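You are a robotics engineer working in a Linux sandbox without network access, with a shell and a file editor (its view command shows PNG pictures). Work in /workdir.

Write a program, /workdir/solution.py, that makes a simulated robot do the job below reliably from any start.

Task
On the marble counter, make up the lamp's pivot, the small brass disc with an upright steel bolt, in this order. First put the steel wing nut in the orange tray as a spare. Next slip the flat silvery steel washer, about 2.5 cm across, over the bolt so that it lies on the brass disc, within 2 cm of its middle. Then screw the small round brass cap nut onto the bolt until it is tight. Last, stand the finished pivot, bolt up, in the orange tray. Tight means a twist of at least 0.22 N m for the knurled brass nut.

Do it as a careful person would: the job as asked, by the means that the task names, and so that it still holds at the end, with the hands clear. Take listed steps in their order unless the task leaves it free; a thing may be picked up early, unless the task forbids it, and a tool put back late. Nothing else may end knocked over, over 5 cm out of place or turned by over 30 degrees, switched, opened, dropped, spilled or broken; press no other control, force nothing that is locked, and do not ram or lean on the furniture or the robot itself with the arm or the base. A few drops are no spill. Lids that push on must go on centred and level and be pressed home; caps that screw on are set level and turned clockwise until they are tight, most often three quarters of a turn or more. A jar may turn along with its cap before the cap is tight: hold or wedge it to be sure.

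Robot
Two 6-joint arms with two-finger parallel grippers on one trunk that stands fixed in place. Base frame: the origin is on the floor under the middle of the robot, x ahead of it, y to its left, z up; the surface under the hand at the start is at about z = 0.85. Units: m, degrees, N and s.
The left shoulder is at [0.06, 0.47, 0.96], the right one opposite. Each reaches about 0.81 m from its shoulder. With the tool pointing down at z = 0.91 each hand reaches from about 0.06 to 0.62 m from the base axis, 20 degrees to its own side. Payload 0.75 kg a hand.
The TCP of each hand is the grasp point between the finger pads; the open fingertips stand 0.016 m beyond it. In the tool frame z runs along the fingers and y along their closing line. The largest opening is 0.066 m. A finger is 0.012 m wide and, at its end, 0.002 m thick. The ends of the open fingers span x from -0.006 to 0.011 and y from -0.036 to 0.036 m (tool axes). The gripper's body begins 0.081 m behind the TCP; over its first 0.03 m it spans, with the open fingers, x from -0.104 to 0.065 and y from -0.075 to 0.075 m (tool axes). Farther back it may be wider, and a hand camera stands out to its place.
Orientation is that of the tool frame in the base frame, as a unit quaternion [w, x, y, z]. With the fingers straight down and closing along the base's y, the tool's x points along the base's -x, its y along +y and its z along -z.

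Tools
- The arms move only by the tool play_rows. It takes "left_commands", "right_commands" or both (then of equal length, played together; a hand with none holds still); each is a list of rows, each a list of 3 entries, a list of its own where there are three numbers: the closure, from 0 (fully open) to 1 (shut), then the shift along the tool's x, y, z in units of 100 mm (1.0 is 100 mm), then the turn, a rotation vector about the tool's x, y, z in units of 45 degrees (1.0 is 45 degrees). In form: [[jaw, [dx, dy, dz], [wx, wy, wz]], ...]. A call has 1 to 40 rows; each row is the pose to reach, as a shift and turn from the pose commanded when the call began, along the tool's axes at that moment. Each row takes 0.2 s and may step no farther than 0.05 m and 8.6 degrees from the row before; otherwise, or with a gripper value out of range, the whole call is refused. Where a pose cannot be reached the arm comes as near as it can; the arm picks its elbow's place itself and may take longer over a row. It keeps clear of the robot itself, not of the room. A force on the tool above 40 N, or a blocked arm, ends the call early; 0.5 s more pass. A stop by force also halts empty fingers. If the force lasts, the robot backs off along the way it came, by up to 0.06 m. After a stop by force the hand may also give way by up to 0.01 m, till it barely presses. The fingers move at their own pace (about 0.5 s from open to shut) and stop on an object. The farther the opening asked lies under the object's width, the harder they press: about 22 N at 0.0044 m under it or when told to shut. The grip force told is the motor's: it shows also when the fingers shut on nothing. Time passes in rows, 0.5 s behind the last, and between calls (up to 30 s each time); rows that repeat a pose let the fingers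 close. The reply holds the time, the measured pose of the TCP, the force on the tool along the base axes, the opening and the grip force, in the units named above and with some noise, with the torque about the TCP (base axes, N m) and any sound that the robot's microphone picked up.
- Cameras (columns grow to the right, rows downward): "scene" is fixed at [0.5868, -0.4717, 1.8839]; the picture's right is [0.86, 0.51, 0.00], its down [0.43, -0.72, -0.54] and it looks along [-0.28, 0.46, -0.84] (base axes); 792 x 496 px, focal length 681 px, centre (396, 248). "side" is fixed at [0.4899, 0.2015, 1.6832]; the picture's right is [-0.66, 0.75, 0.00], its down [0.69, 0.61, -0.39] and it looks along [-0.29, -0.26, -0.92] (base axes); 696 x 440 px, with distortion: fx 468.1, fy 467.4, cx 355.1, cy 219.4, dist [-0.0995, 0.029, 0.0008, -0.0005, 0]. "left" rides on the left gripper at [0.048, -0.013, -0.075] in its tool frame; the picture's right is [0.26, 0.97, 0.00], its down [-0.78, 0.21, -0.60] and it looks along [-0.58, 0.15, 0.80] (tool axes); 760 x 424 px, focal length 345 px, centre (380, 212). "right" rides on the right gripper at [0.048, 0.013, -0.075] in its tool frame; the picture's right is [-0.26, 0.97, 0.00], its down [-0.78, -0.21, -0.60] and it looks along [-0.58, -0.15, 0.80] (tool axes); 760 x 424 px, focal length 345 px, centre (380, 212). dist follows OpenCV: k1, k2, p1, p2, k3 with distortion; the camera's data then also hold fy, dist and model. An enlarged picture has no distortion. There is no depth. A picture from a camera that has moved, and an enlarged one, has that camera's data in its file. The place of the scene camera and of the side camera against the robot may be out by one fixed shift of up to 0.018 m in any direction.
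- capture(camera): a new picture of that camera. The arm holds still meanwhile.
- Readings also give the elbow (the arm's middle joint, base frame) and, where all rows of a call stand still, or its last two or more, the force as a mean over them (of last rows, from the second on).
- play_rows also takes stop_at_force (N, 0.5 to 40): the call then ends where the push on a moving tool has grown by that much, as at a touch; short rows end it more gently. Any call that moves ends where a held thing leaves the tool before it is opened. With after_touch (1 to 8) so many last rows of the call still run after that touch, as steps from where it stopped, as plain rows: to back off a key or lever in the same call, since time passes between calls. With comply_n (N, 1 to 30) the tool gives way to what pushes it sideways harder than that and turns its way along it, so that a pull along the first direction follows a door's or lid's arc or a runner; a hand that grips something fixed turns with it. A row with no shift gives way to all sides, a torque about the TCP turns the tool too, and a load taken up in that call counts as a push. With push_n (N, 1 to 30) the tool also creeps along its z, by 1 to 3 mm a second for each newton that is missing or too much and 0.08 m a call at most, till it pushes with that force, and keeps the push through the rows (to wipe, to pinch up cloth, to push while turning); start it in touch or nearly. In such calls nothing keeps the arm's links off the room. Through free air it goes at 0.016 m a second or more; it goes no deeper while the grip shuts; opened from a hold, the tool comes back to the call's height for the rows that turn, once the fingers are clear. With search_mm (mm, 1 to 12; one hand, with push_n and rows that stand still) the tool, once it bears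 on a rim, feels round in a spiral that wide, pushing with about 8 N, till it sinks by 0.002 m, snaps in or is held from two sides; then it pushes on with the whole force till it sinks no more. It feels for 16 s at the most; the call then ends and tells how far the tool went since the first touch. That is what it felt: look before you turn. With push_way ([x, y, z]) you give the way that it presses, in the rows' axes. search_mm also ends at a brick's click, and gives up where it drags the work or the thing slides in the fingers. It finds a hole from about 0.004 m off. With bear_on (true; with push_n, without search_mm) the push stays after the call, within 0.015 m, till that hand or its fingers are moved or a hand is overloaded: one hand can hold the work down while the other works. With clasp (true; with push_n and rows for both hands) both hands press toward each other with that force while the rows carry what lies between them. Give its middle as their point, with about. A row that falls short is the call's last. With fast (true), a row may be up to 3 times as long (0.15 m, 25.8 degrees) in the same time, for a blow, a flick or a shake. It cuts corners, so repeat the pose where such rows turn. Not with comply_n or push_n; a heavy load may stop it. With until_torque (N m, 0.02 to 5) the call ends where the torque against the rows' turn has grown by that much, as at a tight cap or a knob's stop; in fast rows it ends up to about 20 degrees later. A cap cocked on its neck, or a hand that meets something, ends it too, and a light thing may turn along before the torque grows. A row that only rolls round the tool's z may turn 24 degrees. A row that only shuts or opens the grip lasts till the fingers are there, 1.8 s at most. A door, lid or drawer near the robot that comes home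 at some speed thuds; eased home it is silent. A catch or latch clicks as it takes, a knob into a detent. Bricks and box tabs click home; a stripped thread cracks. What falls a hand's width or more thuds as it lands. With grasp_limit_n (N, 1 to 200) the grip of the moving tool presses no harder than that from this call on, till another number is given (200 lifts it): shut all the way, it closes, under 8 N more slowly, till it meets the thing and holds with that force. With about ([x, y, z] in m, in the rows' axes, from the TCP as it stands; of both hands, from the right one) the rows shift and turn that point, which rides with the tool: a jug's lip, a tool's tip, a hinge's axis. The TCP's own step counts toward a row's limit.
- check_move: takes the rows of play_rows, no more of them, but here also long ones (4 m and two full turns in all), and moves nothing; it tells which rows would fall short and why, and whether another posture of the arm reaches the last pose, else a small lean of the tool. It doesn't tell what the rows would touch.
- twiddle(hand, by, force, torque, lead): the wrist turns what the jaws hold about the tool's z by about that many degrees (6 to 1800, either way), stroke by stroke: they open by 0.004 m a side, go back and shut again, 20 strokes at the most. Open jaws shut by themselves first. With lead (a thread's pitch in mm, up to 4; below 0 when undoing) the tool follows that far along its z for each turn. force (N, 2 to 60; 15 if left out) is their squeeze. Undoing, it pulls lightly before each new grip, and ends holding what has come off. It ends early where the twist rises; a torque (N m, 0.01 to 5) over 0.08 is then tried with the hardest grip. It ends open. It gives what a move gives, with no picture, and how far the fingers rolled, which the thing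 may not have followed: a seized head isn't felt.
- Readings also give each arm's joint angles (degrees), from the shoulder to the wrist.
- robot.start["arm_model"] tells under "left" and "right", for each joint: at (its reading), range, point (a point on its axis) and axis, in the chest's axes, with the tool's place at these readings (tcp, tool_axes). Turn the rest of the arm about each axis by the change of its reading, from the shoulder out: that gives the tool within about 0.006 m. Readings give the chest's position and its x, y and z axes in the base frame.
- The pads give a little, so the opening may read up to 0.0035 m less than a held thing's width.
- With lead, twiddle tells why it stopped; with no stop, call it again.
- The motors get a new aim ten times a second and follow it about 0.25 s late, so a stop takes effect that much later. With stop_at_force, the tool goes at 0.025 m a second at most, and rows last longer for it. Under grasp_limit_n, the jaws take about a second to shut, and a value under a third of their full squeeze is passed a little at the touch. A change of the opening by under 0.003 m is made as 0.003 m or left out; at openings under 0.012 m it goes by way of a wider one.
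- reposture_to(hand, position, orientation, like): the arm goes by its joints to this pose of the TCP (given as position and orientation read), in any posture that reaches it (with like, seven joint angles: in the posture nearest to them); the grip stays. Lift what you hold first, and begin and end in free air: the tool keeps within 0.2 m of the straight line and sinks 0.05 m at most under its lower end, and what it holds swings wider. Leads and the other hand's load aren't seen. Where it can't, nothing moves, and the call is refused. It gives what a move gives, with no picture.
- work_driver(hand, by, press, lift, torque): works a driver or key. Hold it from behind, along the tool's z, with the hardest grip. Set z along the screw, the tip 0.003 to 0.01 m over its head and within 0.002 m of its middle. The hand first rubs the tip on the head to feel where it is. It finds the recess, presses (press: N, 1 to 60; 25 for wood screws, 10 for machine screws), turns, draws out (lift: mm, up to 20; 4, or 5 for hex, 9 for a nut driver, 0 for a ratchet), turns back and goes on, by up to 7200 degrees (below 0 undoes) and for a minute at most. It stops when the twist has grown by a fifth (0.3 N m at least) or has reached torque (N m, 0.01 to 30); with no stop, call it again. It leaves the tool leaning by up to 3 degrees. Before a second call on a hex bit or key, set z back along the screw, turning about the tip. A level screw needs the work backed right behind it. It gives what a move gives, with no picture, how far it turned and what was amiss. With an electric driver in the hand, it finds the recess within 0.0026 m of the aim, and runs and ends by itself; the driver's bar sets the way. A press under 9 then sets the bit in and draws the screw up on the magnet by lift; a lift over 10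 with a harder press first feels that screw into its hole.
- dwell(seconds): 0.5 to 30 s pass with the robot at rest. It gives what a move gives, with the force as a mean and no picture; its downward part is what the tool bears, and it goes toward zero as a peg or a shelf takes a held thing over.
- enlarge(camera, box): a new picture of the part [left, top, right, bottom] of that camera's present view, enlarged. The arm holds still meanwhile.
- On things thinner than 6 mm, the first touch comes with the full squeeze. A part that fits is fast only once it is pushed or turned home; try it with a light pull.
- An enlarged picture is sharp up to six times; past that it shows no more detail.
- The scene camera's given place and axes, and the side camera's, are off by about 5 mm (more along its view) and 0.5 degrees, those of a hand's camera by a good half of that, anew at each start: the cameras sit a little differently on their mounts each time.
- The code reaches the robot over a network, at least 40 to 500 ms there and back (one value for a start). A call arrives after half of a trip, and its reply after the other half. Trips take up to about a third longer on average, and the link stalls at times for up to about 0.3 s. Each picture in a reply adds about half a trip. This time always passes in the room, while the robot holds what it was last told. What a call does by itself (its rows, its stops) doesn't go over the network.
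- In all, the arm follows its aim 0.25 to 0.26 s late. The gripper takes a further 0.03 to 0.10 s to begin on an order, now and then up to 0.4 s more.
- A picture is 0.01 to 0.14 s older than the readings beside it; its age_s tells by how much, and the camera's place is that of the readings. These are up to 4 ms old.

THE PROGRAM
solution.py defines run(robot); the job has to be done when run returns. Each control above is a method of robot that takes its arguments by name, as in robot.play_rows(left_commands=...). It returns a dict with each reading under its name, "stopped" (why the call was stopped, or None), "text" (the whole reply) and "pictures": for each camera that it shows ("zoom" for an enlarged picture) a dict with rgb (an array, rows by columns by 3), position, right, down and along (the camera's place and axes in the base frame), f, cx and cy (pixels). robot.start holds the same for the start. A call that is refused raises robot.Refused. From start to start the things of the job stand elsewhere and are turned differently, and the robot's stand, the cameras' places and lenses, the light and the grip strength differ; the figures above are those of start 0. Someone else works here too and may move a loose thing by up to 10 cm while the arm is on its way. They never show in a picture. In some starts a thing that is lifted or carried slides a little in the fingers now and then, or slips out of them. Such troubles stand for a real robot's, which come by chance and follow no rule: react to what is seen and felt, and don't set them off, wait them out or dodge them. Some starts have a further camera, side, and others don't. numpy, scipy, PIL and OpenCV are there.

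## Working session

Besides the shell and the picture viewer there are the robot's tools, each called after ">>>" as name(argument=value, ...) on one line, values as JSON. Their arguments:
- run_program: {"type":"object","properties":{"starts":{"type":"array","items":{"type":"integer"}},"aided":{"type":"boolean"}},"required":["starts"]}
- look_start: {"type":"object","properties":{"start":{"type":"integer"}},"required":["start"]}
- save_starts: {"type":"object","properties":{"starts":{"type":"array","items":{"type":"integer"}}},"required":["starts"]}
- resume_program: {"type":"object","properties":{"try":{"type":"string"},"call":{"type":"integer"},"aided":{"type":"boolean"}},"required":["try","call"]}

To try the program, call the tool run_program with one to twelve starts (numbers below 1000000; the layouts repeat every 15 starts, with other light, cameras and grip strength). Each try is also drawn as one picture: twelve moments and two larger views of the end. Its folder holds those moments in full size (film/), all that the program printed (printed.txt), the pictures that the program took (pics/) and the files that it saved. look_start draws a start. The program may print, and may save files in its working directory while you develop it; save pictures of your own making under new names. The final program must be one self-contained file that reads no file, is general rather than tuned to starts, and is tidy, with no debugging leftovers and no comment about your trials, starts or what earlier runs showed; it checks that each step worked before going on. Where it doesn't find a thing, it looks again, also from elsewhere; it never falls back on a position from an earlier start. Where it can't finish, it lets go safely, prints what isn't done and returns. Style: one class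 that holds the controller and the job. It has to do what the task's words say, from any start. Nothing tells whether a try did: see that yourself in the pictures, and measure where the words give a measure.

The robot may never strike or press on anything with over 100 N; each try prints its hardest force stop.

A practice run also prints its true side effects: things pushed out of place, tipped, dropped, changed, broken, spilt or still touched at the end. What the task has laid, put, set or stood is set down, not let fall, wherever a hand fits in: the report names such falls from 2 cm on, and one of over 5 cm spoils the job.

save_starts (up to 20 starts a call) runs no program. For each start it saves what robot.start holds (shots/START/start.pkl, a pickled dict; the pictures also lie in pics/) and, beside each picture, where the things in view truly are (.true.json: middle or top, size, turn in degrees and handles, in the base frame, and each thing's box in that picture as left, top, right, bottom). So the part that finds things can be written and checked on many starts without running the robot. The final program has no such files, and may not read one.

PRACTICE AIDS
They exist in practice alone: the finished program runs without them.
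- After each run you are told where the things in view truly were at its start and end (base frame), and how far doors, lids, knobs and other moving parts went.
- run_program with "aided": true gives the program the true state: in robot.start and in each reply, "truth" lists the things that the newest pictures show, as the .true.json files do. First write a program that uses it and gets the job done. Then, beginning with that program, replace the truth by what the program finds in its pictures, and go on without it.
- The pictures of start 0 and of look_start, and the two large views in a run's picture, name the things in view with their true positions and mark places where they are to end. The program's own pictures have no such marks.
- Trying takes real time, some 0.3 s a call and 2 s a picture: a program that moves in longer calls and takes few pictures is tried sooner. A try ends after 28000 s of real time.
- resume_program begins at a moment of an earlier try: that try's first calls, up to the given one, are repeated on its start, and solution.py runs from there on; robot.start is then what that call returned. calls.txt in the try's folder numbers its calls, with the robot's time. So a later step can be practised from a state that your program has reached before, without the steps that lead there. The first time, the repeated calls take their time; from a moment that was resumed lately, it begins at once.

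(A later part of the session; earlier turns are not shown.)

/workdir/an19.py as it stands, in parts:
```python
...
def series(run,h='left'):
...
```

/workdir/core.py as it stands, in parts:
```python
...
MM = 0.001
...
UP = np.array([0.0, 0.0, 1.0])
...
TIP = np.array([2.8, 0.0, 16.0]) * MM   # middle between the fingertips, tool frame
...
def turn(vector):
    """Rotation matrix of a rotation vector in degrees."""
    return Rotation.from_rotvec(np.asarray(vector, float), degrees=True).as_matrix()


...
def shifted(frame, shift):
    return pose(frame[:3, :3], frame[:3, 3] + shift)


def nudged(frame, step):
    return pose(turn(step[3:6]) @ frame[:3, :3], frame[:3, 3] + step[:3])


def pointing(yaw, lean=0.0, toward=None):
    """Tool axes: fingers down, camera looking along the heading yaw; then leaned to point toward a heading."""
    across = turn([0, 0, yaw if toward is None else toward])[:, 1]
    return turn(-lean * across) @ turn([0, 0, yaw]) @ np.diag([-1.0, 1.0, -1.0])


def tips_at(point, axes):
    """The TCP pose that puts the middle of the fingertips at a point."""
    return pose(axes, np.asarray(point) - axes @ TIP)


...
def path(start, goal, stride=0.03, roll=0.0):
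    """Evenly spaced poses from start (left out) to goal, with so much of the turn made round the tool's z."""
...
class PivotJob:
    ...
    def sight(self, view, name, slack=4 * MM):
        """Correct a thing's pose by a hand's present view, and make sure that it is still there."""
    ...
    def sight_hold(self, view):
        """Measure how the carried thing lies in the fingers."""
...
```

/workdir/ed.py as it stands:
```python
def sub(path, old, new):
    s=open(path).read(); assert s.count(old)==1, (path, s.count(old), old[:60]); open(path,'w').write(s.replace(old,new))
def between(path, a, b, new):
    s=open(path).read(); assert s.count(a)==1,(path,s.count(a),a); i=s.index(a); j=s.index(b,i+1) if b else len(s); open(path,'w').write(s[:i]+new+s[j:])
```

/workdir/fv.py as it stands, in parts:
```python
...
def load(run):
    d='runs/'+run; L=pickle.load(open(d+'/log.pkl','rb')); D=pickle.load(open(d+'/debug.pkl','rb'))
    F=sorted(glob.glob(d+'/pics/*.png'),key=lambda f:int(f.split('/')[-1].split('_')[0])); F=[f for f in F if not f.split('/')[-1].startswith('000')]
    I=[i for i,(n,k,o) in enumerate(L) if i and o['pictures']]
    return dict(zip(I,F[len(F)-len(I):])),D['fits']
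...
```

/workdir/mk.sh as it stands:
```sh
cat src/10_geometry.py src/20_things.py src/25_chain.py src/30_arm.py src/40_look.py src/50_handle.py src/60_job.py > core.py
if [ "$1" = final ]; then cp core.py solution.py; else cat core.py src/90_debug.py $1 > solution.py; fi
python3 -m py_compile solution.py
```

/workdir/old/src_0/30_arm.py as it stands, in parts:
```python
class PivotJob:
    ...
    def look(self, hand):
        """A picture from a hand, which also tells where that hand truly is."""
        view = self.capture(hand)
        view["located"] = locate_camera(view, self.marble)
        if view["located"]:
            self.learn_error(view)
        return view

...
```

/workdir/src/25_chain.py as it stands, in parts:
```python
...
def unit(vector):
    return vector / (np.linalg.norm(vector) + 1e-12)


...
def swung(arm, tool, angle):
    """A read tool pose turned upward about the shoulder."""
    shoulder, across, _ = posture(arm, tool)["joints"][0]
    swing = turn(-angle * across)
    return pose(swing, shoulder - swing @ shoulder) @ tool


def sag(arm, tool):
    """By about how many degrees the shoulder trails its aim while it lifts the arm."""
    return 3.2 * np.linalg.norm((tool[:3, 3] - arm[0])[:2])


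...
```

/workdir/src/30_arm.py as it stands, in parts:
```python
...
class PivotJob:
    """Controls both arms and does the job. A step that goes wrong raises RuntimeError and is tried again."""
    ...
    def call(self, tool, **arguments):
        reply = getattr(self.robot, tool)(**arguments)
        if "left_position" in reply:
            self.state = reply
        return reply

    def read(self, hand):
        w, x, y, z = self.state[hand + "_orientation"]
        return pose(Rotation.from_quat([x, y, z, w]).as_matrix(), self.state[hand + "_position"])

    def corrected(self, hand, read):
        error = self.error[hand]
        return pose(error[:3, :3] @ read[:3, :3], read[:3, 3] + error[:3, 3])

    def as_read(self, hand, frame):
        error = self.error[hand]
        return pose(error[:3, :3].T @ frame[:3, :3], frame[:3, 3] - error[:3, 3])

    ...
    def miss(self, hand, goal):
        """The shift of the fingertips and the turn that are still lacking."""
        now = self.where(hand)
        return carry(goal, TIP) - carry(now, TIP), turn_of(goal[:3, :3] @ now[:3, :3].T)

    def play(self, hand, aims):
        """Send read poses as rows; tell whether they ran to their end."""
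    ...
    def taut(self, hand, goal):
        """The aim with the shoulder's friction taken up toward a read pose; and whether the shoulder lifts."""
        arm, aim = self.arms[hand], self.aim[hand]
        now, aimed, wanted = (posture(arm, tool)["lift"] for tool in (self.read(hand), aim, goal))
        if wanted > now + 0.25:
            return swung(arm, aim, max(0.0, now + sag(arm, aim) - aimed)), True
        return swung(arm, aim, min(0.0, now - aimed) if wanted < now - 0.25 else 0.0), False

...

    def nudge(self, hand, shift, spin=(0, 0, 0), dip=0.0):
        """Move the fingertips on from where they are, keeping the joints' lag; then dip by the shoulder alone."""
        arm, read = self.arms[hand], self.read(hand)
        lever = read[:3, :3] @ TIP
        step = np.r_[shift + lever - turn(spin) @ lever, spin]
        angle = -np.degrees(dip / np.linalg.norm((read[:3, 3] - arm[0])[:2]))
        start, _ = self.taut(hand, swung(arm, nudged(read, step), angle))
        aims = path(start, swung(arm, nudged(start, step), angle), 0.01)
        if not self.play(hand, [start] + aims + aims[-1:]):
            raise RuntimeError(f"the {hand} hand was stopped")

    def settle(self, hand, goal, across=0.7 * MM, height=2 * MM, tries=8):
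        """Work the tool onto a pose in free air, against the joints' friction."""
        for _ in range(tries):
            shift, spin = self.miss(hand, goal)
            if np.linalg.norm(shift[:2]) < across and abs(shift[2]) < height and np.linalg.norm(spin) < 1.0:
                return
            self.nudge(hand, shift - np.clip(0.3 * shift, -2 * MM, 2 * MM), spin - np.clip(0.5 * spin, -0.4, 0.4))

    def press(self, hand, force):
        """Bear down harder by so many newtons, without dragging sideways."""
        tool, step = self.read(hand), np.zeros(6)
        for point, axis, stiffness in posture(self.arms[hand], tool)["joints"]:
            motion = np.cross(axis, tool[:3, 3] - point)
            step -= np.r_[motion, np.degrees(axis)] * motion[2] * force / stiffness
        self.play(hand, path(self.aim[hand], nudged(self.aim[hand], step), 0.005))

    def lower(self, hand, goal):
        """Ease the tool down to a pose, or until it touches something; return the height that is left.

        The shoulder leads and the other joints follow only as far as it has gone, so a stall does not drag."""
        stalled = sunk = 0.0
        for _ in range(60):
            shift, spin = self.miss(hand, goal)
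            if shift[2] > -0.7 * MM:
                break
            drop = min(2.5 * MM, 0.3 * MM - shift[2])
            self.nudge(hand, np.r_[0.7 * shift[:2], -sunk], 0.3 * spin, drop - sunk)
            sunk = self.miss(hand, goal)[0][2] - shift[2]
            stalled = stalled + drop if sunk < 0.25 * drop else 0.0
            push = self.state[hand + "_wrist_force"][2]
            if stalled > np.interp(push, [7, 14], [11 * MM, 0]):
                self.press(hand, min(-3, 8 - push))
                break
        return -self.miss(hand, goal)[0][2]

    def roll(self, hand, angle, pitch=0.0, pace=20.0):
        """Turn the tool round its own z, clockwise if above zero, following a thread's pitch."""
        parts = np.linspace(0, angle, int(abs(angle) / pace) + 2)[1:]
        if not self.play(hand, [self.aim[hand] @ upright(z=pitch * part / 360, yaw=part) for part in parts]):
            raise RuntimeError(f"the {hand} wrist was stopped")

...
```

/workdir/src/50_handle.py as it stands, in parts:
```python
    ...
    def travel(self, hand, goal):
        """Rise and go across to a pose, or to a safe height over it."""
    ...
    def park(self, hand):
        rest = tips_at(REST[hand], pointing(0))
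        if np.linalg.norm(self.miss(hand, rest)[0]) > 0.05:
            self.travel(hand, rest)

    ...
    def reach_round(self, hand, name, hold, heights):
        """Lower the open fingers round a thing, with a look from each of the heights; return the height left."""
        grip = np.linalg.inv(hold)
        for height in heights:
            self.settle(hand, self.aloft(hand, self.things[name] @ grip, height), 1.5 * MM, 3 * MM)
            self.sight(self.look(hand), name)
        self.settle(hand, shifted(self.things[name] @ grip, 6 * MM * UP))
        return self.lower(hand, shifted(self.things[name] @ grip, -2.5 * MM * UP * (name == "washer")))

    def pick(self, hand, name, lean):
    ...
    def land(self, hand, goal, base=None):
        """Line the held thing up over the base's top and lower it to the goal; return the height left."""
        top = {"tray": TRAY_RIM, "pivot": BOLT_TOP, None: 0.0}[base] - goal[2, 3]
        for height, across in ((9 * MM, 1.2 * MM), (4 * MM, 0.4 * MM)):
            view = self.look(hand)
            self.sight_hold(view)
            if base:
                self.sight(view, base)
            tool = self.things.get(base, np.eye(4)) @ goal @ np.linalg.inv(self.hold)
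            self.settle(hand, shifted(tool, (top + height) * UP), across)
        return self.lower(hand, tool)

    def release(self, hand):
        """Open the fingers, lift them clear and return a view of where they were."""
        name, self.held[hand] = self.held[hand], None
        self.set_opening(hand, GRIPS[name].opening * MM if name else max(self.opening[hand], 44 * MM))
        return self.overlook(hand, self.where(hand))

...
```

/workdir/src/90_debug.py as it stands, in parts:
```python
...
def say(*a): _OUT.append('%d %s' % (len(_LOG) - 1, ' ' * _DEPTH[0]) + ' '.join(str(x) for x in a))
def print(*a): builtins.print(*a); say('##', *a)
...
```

```bash
cd /workdir && python3 - <<'EOF'
from an19 import *
S=series('019_start13')
for s in S[16:62]:
    print(s[0],s[1][:2],' | '.join('c%5.2f m%5.2f l%5.2f'%(s[4][j],s[3][j],s[2][j]) for j in (1,2,4)))
EOF
```

```text
16 pl c-0.33 m-0.33 l-1.59 | c-0.46 m-0.81 l-0.33 | c 0.70 m 0.96 l 0.11
17 dw c 0.00 m-0.07 l-1.51 | c 0.00 m-0.10 l-0.23 | c 0.00 m 0.13 l-0.01
18 pl c 2.16 m 0.02 l 0.58 | c 1.55 m 1.48 l-0.09 | c-2.39 m-2.48 l 0.04
19 pl c 0.37 m 0.40 l 0.56 | c 0.53 m 0.07 l 0.36 | c-0.56 m-0.11 l-0.41
20 pl c 0.13 m-0.06 l 0.76 | c 0.35 m 0.71 l-0.00 | c-0.34 m-0.64 l-0.10
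21 dw c 0.00 m 0.12 l 0.65 | c 0.00 m-0.10 l 0.10 | c 0.00 m 0.14 l-0.24
22 pl c 0.28 m 0.08 l 0.86 | c 0.33 m 0.58 l-0.17 | c-0.54 m-0.82 l 0.04
23 pl c 0.41 m 0.58 l 0.70 | c-0.14 m-0.03 l-0.30 | c 0.14 m 0.07 l 0.12
24 pl c-0.01 m 0.07 l 0.63 | c 0.50 m 0.03 l 0.17 | c-0.83 m-0.11 l-0.60
25 pl c 0.25 m 0.26 l 0.62 | c 0.11 m 0.08 l 0.19 | c-0.22 m-0.45 l-0.36
26 pl c-0.01 m 0.23 l 0.38 | c 0.51 m-0.04 l 0.73 | c-0.56 m-0.34 l-0.57
27 pl c-2.13 m-0.21 l-1.52 | c 0.67 m 1.24 l 0.14 | c-0.45 m-0.93 l-0.10
28 pl c-1.24 m-1.10 l-1.55 | c-3.73 m-3.15 l-0.62 | c 5.01 m 4.66 l 0.32
29 pl c 0.05 m 0.13 l-1.68 | c-1.05 m-1.32 l-0.27 | c 1.27 m 1.33 l 0.10
30 dw c 0.00 m-0.09 l-1.58 | c 0.00 m-0.00 l-0.28 | c 0.00 m-0.02 l 0.13
31 pl c 2.13 m 0.05 l 0.47 | c 1.52 m 0.82 l 0.49 | c-2.25 m-1.80 l-0.36
32 pl c 0.34 m 0.60 l 0.24 | c 1.04 m 0.82 l 0.68 | c-1.06 m-1.14 l-0.26
33 pl c-0.08 m 0.03 l 0.14 | c 0.28 m 0.38 l 0.57 | c-0.01 m-0.05 l-0.21
34 dw c 0.00 m 0.04 l 0.10 | c 0.00 m 0.03 l 0.53 | c 0.00 m 0.04 l-0.25
35 pl c 0.09 m-0.02 l 0.21 | c 0.32 m 0.19 l 0.66 | c-0.46 m-0.39 l-0.31
36 pl c 0.08 m 0.01 l 0.29 | c 0.24 m 0.67 l 0.22 | c-0.25 m-0.57 l 0.01
37 pl c 0.09 m-0.01 l 0.38 | c-0.26 m 0.05 l-0.09 | c 0.18 m-0.04 l 0.23
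38 pl c 0.09 m 0.26 l 0.21 | c-0.29 m-0.36 l-0.02 | c 0.21 m 0.46 l-0.01
39 pl c-0.04 m-0.07 l 0.25 | c-0.12 m 0.03 l-0.18 | c-0.01 m-0.05 l 0.03
40 pl c-0.00 m 0.04 l 0.21 | c-0.12 m-0.06 l-0.24 | c 0.00 m 0.04 l-0.01
41 pl c-0.02 m 0.02 l 0.16 | c-0.09 m-0.05 l-0.27 | c-0.02 m 0.03 l-0.07
42 pl c-0.04 m 0.02 l 0.10 | c-0.05 m-0.09 l-0.23 | c-0.04 m 0.05 l-0.16
43 pl c 0.31 m 0.04 l 0.38 | c 0.01 m-0.08 l-0.15 | c-0.08 m 0.04 l-0.28
44 pl c 0.29 m 0.04 l 0.63 | c 0.04 m 0.09 l-0.19 | c-0.08 m-0.49 l 0.14
45 pl c 0.11 m 0.07 l 0.67 | c 0.32 m 0.11 l 0.01 | c-0.18 m-0.18 l 0.14
46 pl c 0.08 m 0.30 l 0.45 | c 0.37 m 0.02 l 0.36 | c-0.24 m 0.01 l-0.11
47 pl c-0.06 m-0.01 l 0.41 | c 0.58 m 0.40 l 0.54 | c-0.59 m-0.25 l-0.46
48 pl c-0.01 m 0.12 l 0.28 | c 0.33 m 0.18 l 0.67 | c-0.47 m-0.44 l-0.48
49 pl c-2.75 m-0.46 l-2.06 | c-4.09 m-3.29 l-0.04 | c 4.92 m 4.69 l-0.28
50 pl c14.52 m13.18 l 0.04 | c-22.73 m-24.05 l 0.40 | c 8.99 m 9.97 l-0.38
51 pl c 8.61 m 8.29 l 0.46 | c-16.00 m-15.62 l-0.19 | c 7.15 m 7.15 l-0.13
52 dw c 0.00 m 0.05 l 0.41 | c 0.00 m-0.12 l-0.06 | c-0.00 m 0.08 l-0.21
53 pl c 0.23 m 0.32 l 0.36 | c 3.12 m 2.39 l 0.60 | c-3.28 m-3.03 l-0.44
54 pl c-0.03 m 0.04 l 0.32 | c 0.72 m 1.09 l 0.18 | c-0.46 m-0.84 l-0.04
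55 dw c 0.00 m 0.06 l 0.25 | c 0.00 m-0.09 l 0.27 | c-0.00 m 0.13 l-0.17
56 pl c-0.00 m 0.02 l 0.24 | c 0.51 m 0.03 l 0.75 | c-0.48 m-0.05 l-0.61
57 pl c-0.01 m-0.03 l 0.27 | c 0.48 m 0.51 l 0.70 | c-0.44 m-0.48 l-0.56
58 pl c 0.02 m-0.02 l 0.32 | c 0.12 m 0.37 l 0.44 | c-0.11 m-0.19 l-0.47
59 pl c 0.06 m 0.33 l 0.06 | c-0.20 m-0.26 l 0.49 | c 0.08 m 0.09 l-0.47
60 pl c-0.13 m-0.07 l 0.00 | c-0.08 m 0.13 l 0.29 | c 0.08 m-0.16 l-0.24
61 pl c-0.10 m 0.03 l-0.12 | c-0.13 m-0.26 l 0.42 | c 0.15 m 0.39 l-0.48
```

```bash
cd /workdir && python3 - <<'EOF'
from ed import *
A='src/30_arm.py'; C='src/25_chain.py'; H='src/50_handle.py'
sub(C,'''def sag(arm''','''def raised(arm, tool, height):
    """A read tool pose lifted by the shoulder alone."""
    return swung(arm, tool, np.degrees(height / np.linalg.norm((tool[:3, 3] - arm[0])[:2])))


def sag(arm''')
between(A,'    def nudge(','    def press(','''    def nudge(self, hand, shift, spin=(0, 0, 0), dip=0.0):
        """Move the fingertips on from where they are, keeping the joints' lag; then dip by the shoulder alone."""
        arm, lever = self.arms[hand], self.aim[hand][:3, :3] @ TIP
        step = np.r_[shift + lever - turn(spin) @ lever, spin]
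        start, _ = self.taut(hand, raised(arm, nudged(self.read(hand), step), -dip))
        aims = path(start, raised(arm, nudged(start, step), -dip), 0.01)
        if not self.play(hand, [start] + aims + aims[-1:]):
            raise RuntimeError(f"the {hand} hand was stopped")

    def settle(self, hand, goal, across, height=2 * MM):
        """Work the tool onto a pose in free air, against the joints' friction, growing less choosy."""
        for patience in np.linspace(1, 2.5, 20):
            shift, spin = self.miss(hand, goal)
            if max(np.linalg.norm(shift[:2]) / across, abs(shift[2]) / height, np.linalg.norm(spin)) < patience:
                return
            self.nudge(hand, shift - np.clip(0.3 * shift, -2 * MM, 2 * MM), spin - np.clip(0.5 * spin, -0.4, 0.4))

''')
between(A,'    def lower(','    def roll(','''    def lower(self, hand, goal, steer=True):
        """Ease the tool down to a pose, or until it touches something; return the height that is left.

        The shoulder leads and the other joints follow only as far as it has gone, so a stall does not drag."""
        stalled = sunk = 0.0
        for _ in range(60):
            shift, spin = self.miss(hand, goal)
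            if shift[2] > -0.9 * MM:
                break
            drop = min(2.5 * MM, -shift[2])
            self.nudge(hand, steer * np.r_[0.5 * shift[:2], -sunk], steer * 0.3 * spin, drop - steer * sunk)
            sunk = self.miss(hand, goal)[0][2] - shift[2]
            stalled = stalled + drop if sunk < 0.25 * drop else 0.0
            push = self.state[hand + "_wrist_force"][2]
            if stalled > np.interp(push, [7, 14], [11 * MM, 0]):
                self.press(hand, min(-3, 8 - push))
                break
        return -self.miss(hand, goal)[0][2]

    def alight(self, hand, goal, height, across):
        """Line up at a height over a pose and sink onto it by the shoulder alone, which keeps the aim true."""
        self.settle(hand, self.corrected(hand, raised(self.arms[hand], self.as_read(hand, goal), height)), across)
        return self.lower(hand, goal, steer=False)

''')
sub(H,'''        self.settle(hand, shifted(self.things[name] @ grip, 6 * MM * UP))
        return self.lower(hand, shifted(self.things[name] @ grip, -2.5 * MM * UP * (name == "washer")))
''','''        deeper = 3 * MM * (name == "washer")
        return self.alight(hand, shifted(self.things[name] @ grip, -deeper * UP), 6 * MM + deeper, 0.6 * MM) - deeper
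''')
between(H,'''        for height, across in ((9''','    def release(','''        for last in (False, True):
            view = self.look(hand)
            self.sight_hold(view)
            if base:
                self.sight(view, base)
            tool = self.things.get(base, np.eye(4)) @ goal @ np.linalg.inv(self.hold)
            if not last:
                self.settle(hand, shifted(tool, (top + 7 * MM) * UP), 1.2 * MM)
        entry = max(top - 4 * MM, 0.0)
        left = self.alight(hand, shifted(tool, entry * UP), top + 4 * MM - entry, 0.4 * MM if base else MM)
        return self.lower(hand, tool) if entry > MM else left

''')
EOF
cat > exp_low.py <<'EOF'
def prepare(robot): return PivotJob(robot)
def experiment(j):
    h='left'; j.park('right'); low=j.lower
    for x,y in ((.34,.12),(.40,.06),(.45,.17),(.3,.2),(.36,.0)):
      for rep in range(3):
        g=tips_at((x+.004*rep,y,.075),pointing(-40+rep*70)); j.travel(h,shifted(g,.03*UP)); j.call('dwell',seconds=1.0)
        j.settle(h,shifted(g,.011*UP),1.2*MM); j.call('dwell',seconds=1.0); n=len(_LOG)
        u=unit((g[:3,3]-j.arms[h][0])*[1,1,0]); tr=[]
        def rec(): m=-j.miss(h,g)[0]*1000; tr.append('%.1f/%.1f/%.1f(%d)'%(m@u,np.cross(u,m)[2],m[2],len(_LOG)-n))
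        j.lower=lambda *a,**k:(rec(),low(*a,**k),rec()); j.alight(h,g,.008,.4*MM); del j.lower
        say('TR',' '.join(tr))
EOF
sh mk.sh exp_low.py
```

```text
(no output)
```

>>> run_program(starts=[13,21], aided=true)

```text
start 13: the program ran to its end; ended at 359 s after 245 calls; force stops 0; side effects: none; picture: runs/020_start13/film.png
truly, at the start (base frame, m): wing nut middle [0.27, 0.162, 0.86], turned 109.0 degrees; orange sponge dish middle [0.38, -0.039, 0.861], turned -94.0 degrees; washer middle [0.265, 0.094, 0.851], turned 12.0 degrees; brass pivot disc middle [0.344, 0.123, 0.88], turned -33.0 degrees; orange sponge dish top [0.38, -0.039, 0.853], turned -94.0 degrees; knurled brass nut middle [0.33, 0.25, 0.859], turned -90.0 degrees; lamp arm middle [0.483, 0.388, 0.882], turned -172.0 degrees; plywood offcut middle [0.303, -0.252, 0.856], turned -90.0 degrees; lamp arm middle [0.473, 0.468, 0.882], turned -166.0 degrees; two-pin lamp plug middle [0.599, 0.306, 0.857], turned -90.0 degrees; crumpled clear wrapper middle [0.6, 0.133, 0.854]; brass hub cover middle [0.652, 0.412, 0.913], turned -172.0 degrees; long brown board middle [0.681, 0.3, 0.877], turned -75.0 degrees; wood block middle [0.666, 0.063, 0.861], turned -90.0 degrees
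truly, at the end (base frame, m): wing nut middle [0.27, 0.162, 0.86], turned 109.0 degrees; orange sponge dish middle [0.38, -0.039, 0.861], turned -94.0 degrees; washer middle [0.265, 0.094, 0.851], turned 12.0 degrees; brass pivot disc middle [0.344, 0.123, 0.88], turned -33.0 degrees; orange sponge dish top [0.38, -0.039, 0.853], turned -94.0 degrees; plywood offcut middle [0.303, -0.252, 0.856], turned -90.0 degrees; knurled brass nut middle [0.33, 0.25, 0.859], turned -90.0 degrees; crumpled clear wrapper middle [0.6, 0.133, 0.854]; wood block middle [0.666, 0.063, 0.861], turned -90.0 degrees; two-pin lamp plug middle [0.599, 0.306, 0.857], turned -90.0 degrees; lamp arm middle [0.483, 0.388, 0.882], turned -172.0 degrees; long brown board middle [0.681, 0.3, 0.877], turned -75.0 degrees; pale wood strip middle [0.74, 0.235, 0.884], turned -77.0 degrees

start 21: the program ran to its end; ended at 357 s after 225 calls; force stops 0; side effects: none; picture: runs/020_start21/film.png
truly, at the start (base frame, m): wing nut middle [0.3, 0.063, 0.86], turned -13.0 degrees; orange sponge dish middle [0.413, -0.071, 0.861], turned 72.0 degrees; washer middle [0.284, 0.168, 0.851], turned 144.0 degrees; brass pivot disc middle [0.369, 0.126, 0.88], turned -94.0 degrees; orange sponge dish top [0.413, -0.071, 0.853], turned 72.0 degrees; knurled brass nut middle [0.33, 0.2, 0.859], turned -90.0 degrees; lamp arm middle [0.483, 0.338, 0.882], turned -172.0 degrees; plywood offcut middle [0.303, -0.302, 0.856], turned -90.0 degrees; lamp arm middle [0.473, 0.418, 0.882], turned -166.0 degrees; two-pin lamp plug middle [0.599, 0.257, 0.857], turned -90.0 degrees; brass hub cover middle [0.652, 0.362, 0.913], turned -172.0 degrees; crumpled clear wrapper middle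 [0.6, 0.083, 0.854]; long brown board middle [0.681, 0.25, 0.877], turned -75.0 degrees; white carrier bag middle [0.435, 0.599, 0.877]; wood block middle [0.666, 0.013, 0.861], turned -90.0 degrees
truly, at the end (base frame, m): wing nut middle [0.3, 0.063, 0.86], turned -13.0 degrees; orange sponge dish middle [0.47, -0.057, 0.861], turned 71.0 degrees; washer middle [0.284, 0.168, 0.851], turned 144.0 degrees; brass pivot disc middle [0.369, 0.126, 0.88], turned -94.0 degrees; orange sponge dish top [0.47, -0.057, 0.853], turned 71.0 degrees; plywood offcut middle [0.303, -0.302, 0.856], turned -90.0 degrees; knurled brass nut middle [0.33, 0.2, 0.859], turned -90.0 degrees; crumpled clear wrapper middle [0.6, 0.083, 0.854]; wood block middle [0.666, 0.013, 0.861], turned -90.0 degrees; two-pin lamp plug middle [0.599, 0.257, 0.857], turned -90.0 degrees; lamp arm middle [0.483, 0.338, 0.882], turned -172.0 degrees; long brown board middle [0.681, 0.25, 0.877], turned -75.0 degrees; pale wood strip middle [0.74, 0.185, 0.884], turned -77.0 degrees; lamp arm middle [0.473, 0.418, 0.882], turned -166.0 degrees
```

```bash
cd /workdir && grep -h TR runs/020*/out.txt | cut -d' ' -f3- | paste - - -
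```

```text
0.5/-0.3/9.7(0) -0.4/-0.9/0.6(4)	0.2/0.1/5.1(6) -0.1/-0.7/-0.6(11)	0.9/-0.1/7.6(2) -1.1/-0.1/-1.1(6)
0.6/0.5/7.8(7) 0.8/-0.0/0.1(13)	0.5/0.3/8.5(1) -0.4/0.8/-0.4(4)	0.4/0.4/7.4(3) -0.4/-0.0/-3.5(7)
1.2/0.1/10.7(12) -0.4/-0.3/-1.8(19)	0.0/0.5/9.5(12) 0.8/1.0/-0.2(19)	0.1/0.0/6.2(3) 0.6/0.1/0.6(8)
0.3/-0.5/9.3(10) 1.0/-1.1/-0.4(16)	0.2/0.2/9.2(6) 0.7/-0.4/-1.3(13)	1.0/0.2/8.8(6) -0.2/0.6/-0.4(11)
0.7/-0.0/5.9(2) -0.5/-0.6/0.1(3)	0.4/0.4/6.0(3) 0.8/0.7/0.5(6)	0.2/-0.0/9.3(1) 0.3/-0.5/0.2(5)
0.7/-0.2/9.6(0) 0.0/-0.2/0.6(4)	0.9/0.1/7.6(2) -0.7/0.9/-3.1(8)	0.4/0.0/7.2(1) -0.2/0.4/-1.4(5)
0.6/0.4/8.7(3) -1.3/0.9/-0.9(6)	0.4/0.2/8.5(3) 0.0/0.4/-0.6(8)	0.4/0.3/6.5(4) -1.8/0.1/-0.8(8)
0.2/0.3/7.8(6) 0.6/0.3/-0.2(11)	1.0/-0.4/8.8(7) 0.0/-0.4/0.8(13)	0.1/0.0/10.0(1) -0.3/0.8/0.1(4)
0.6/0.1/7.9(1) 0.2/-0.2/0.5(4)	0.4/-0.0/8.3(10) 0.0/0.6/-0.8(15)	1.3/-0.3/9.1(10) -1.0/1.1/-0.6(16)
0.4/-0.2/8.6(1) 0.4/-0.1/0.4(5)	1.0/-0.0/7.9(7) -0.1/0.8/0.7(10)	0.9/0.3/10.2(5) 0.4/0.4/-0.6(10)
```

```bash
cd /workdir && cat > mov.py <<'EOF'
import pickle,glob,sys,numpy as np
N=('orange sponge dish','brass pivot disc','knurled brass nut','washer','wing nut')
f=lambda v:'('+' '.join('%.0f'%x for x in (np.array(v)-[0,0,.85])*1000)+')'
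for d in sorted(glob.glob('runs/%s/log.pkl'%sys.argv[1])):
    L=pickle.load(open(d,'rb')); last={}; tcp=[]
    for i,(n,k,o) in enumerate(L):
        tcp.append((o['left_position'],o['right_position']) if 'left_position' in o else tcp[-1])
        for t in o.get('truth',[]):
            if 'centre' in t:
                c=np.array(t['centre'])
                if t['name'] in last:
                    i0,c0,y0=last[t['name']]
                    if np.linalg.norm(c-c0)>.012 and abs(c[2]-c0[2])<.002 and min(np.linalg.norm(np.array(p)-c0) for pp in tcp[i0:i] for p in pp)>.045:
                        print(d[5:-8],t['name'],i0,i,'t%.0f'%o.get('clock',0),f(c0),f(c),t['yaw']-y0,'L',f(tcp[i0][0]),f(tcp[i][0]),'R',f(tcp[i0][1]),f(tcp[i][1]))
                last[t['name']]=(i,c,t.get('yaw',0))
EOF
python3 mov.py '0*' 2>&1 | cut -c1-170
```

```text
Traceback (most recent call last):
  File "/workdir/mov.py", line 7, in <module>
    tcp.append((o['left_position'],o['right_position']) if 'left_position' in o else tcp[-1])
                                                                                     ~~~^^^^
IndexError: list index out of range
```

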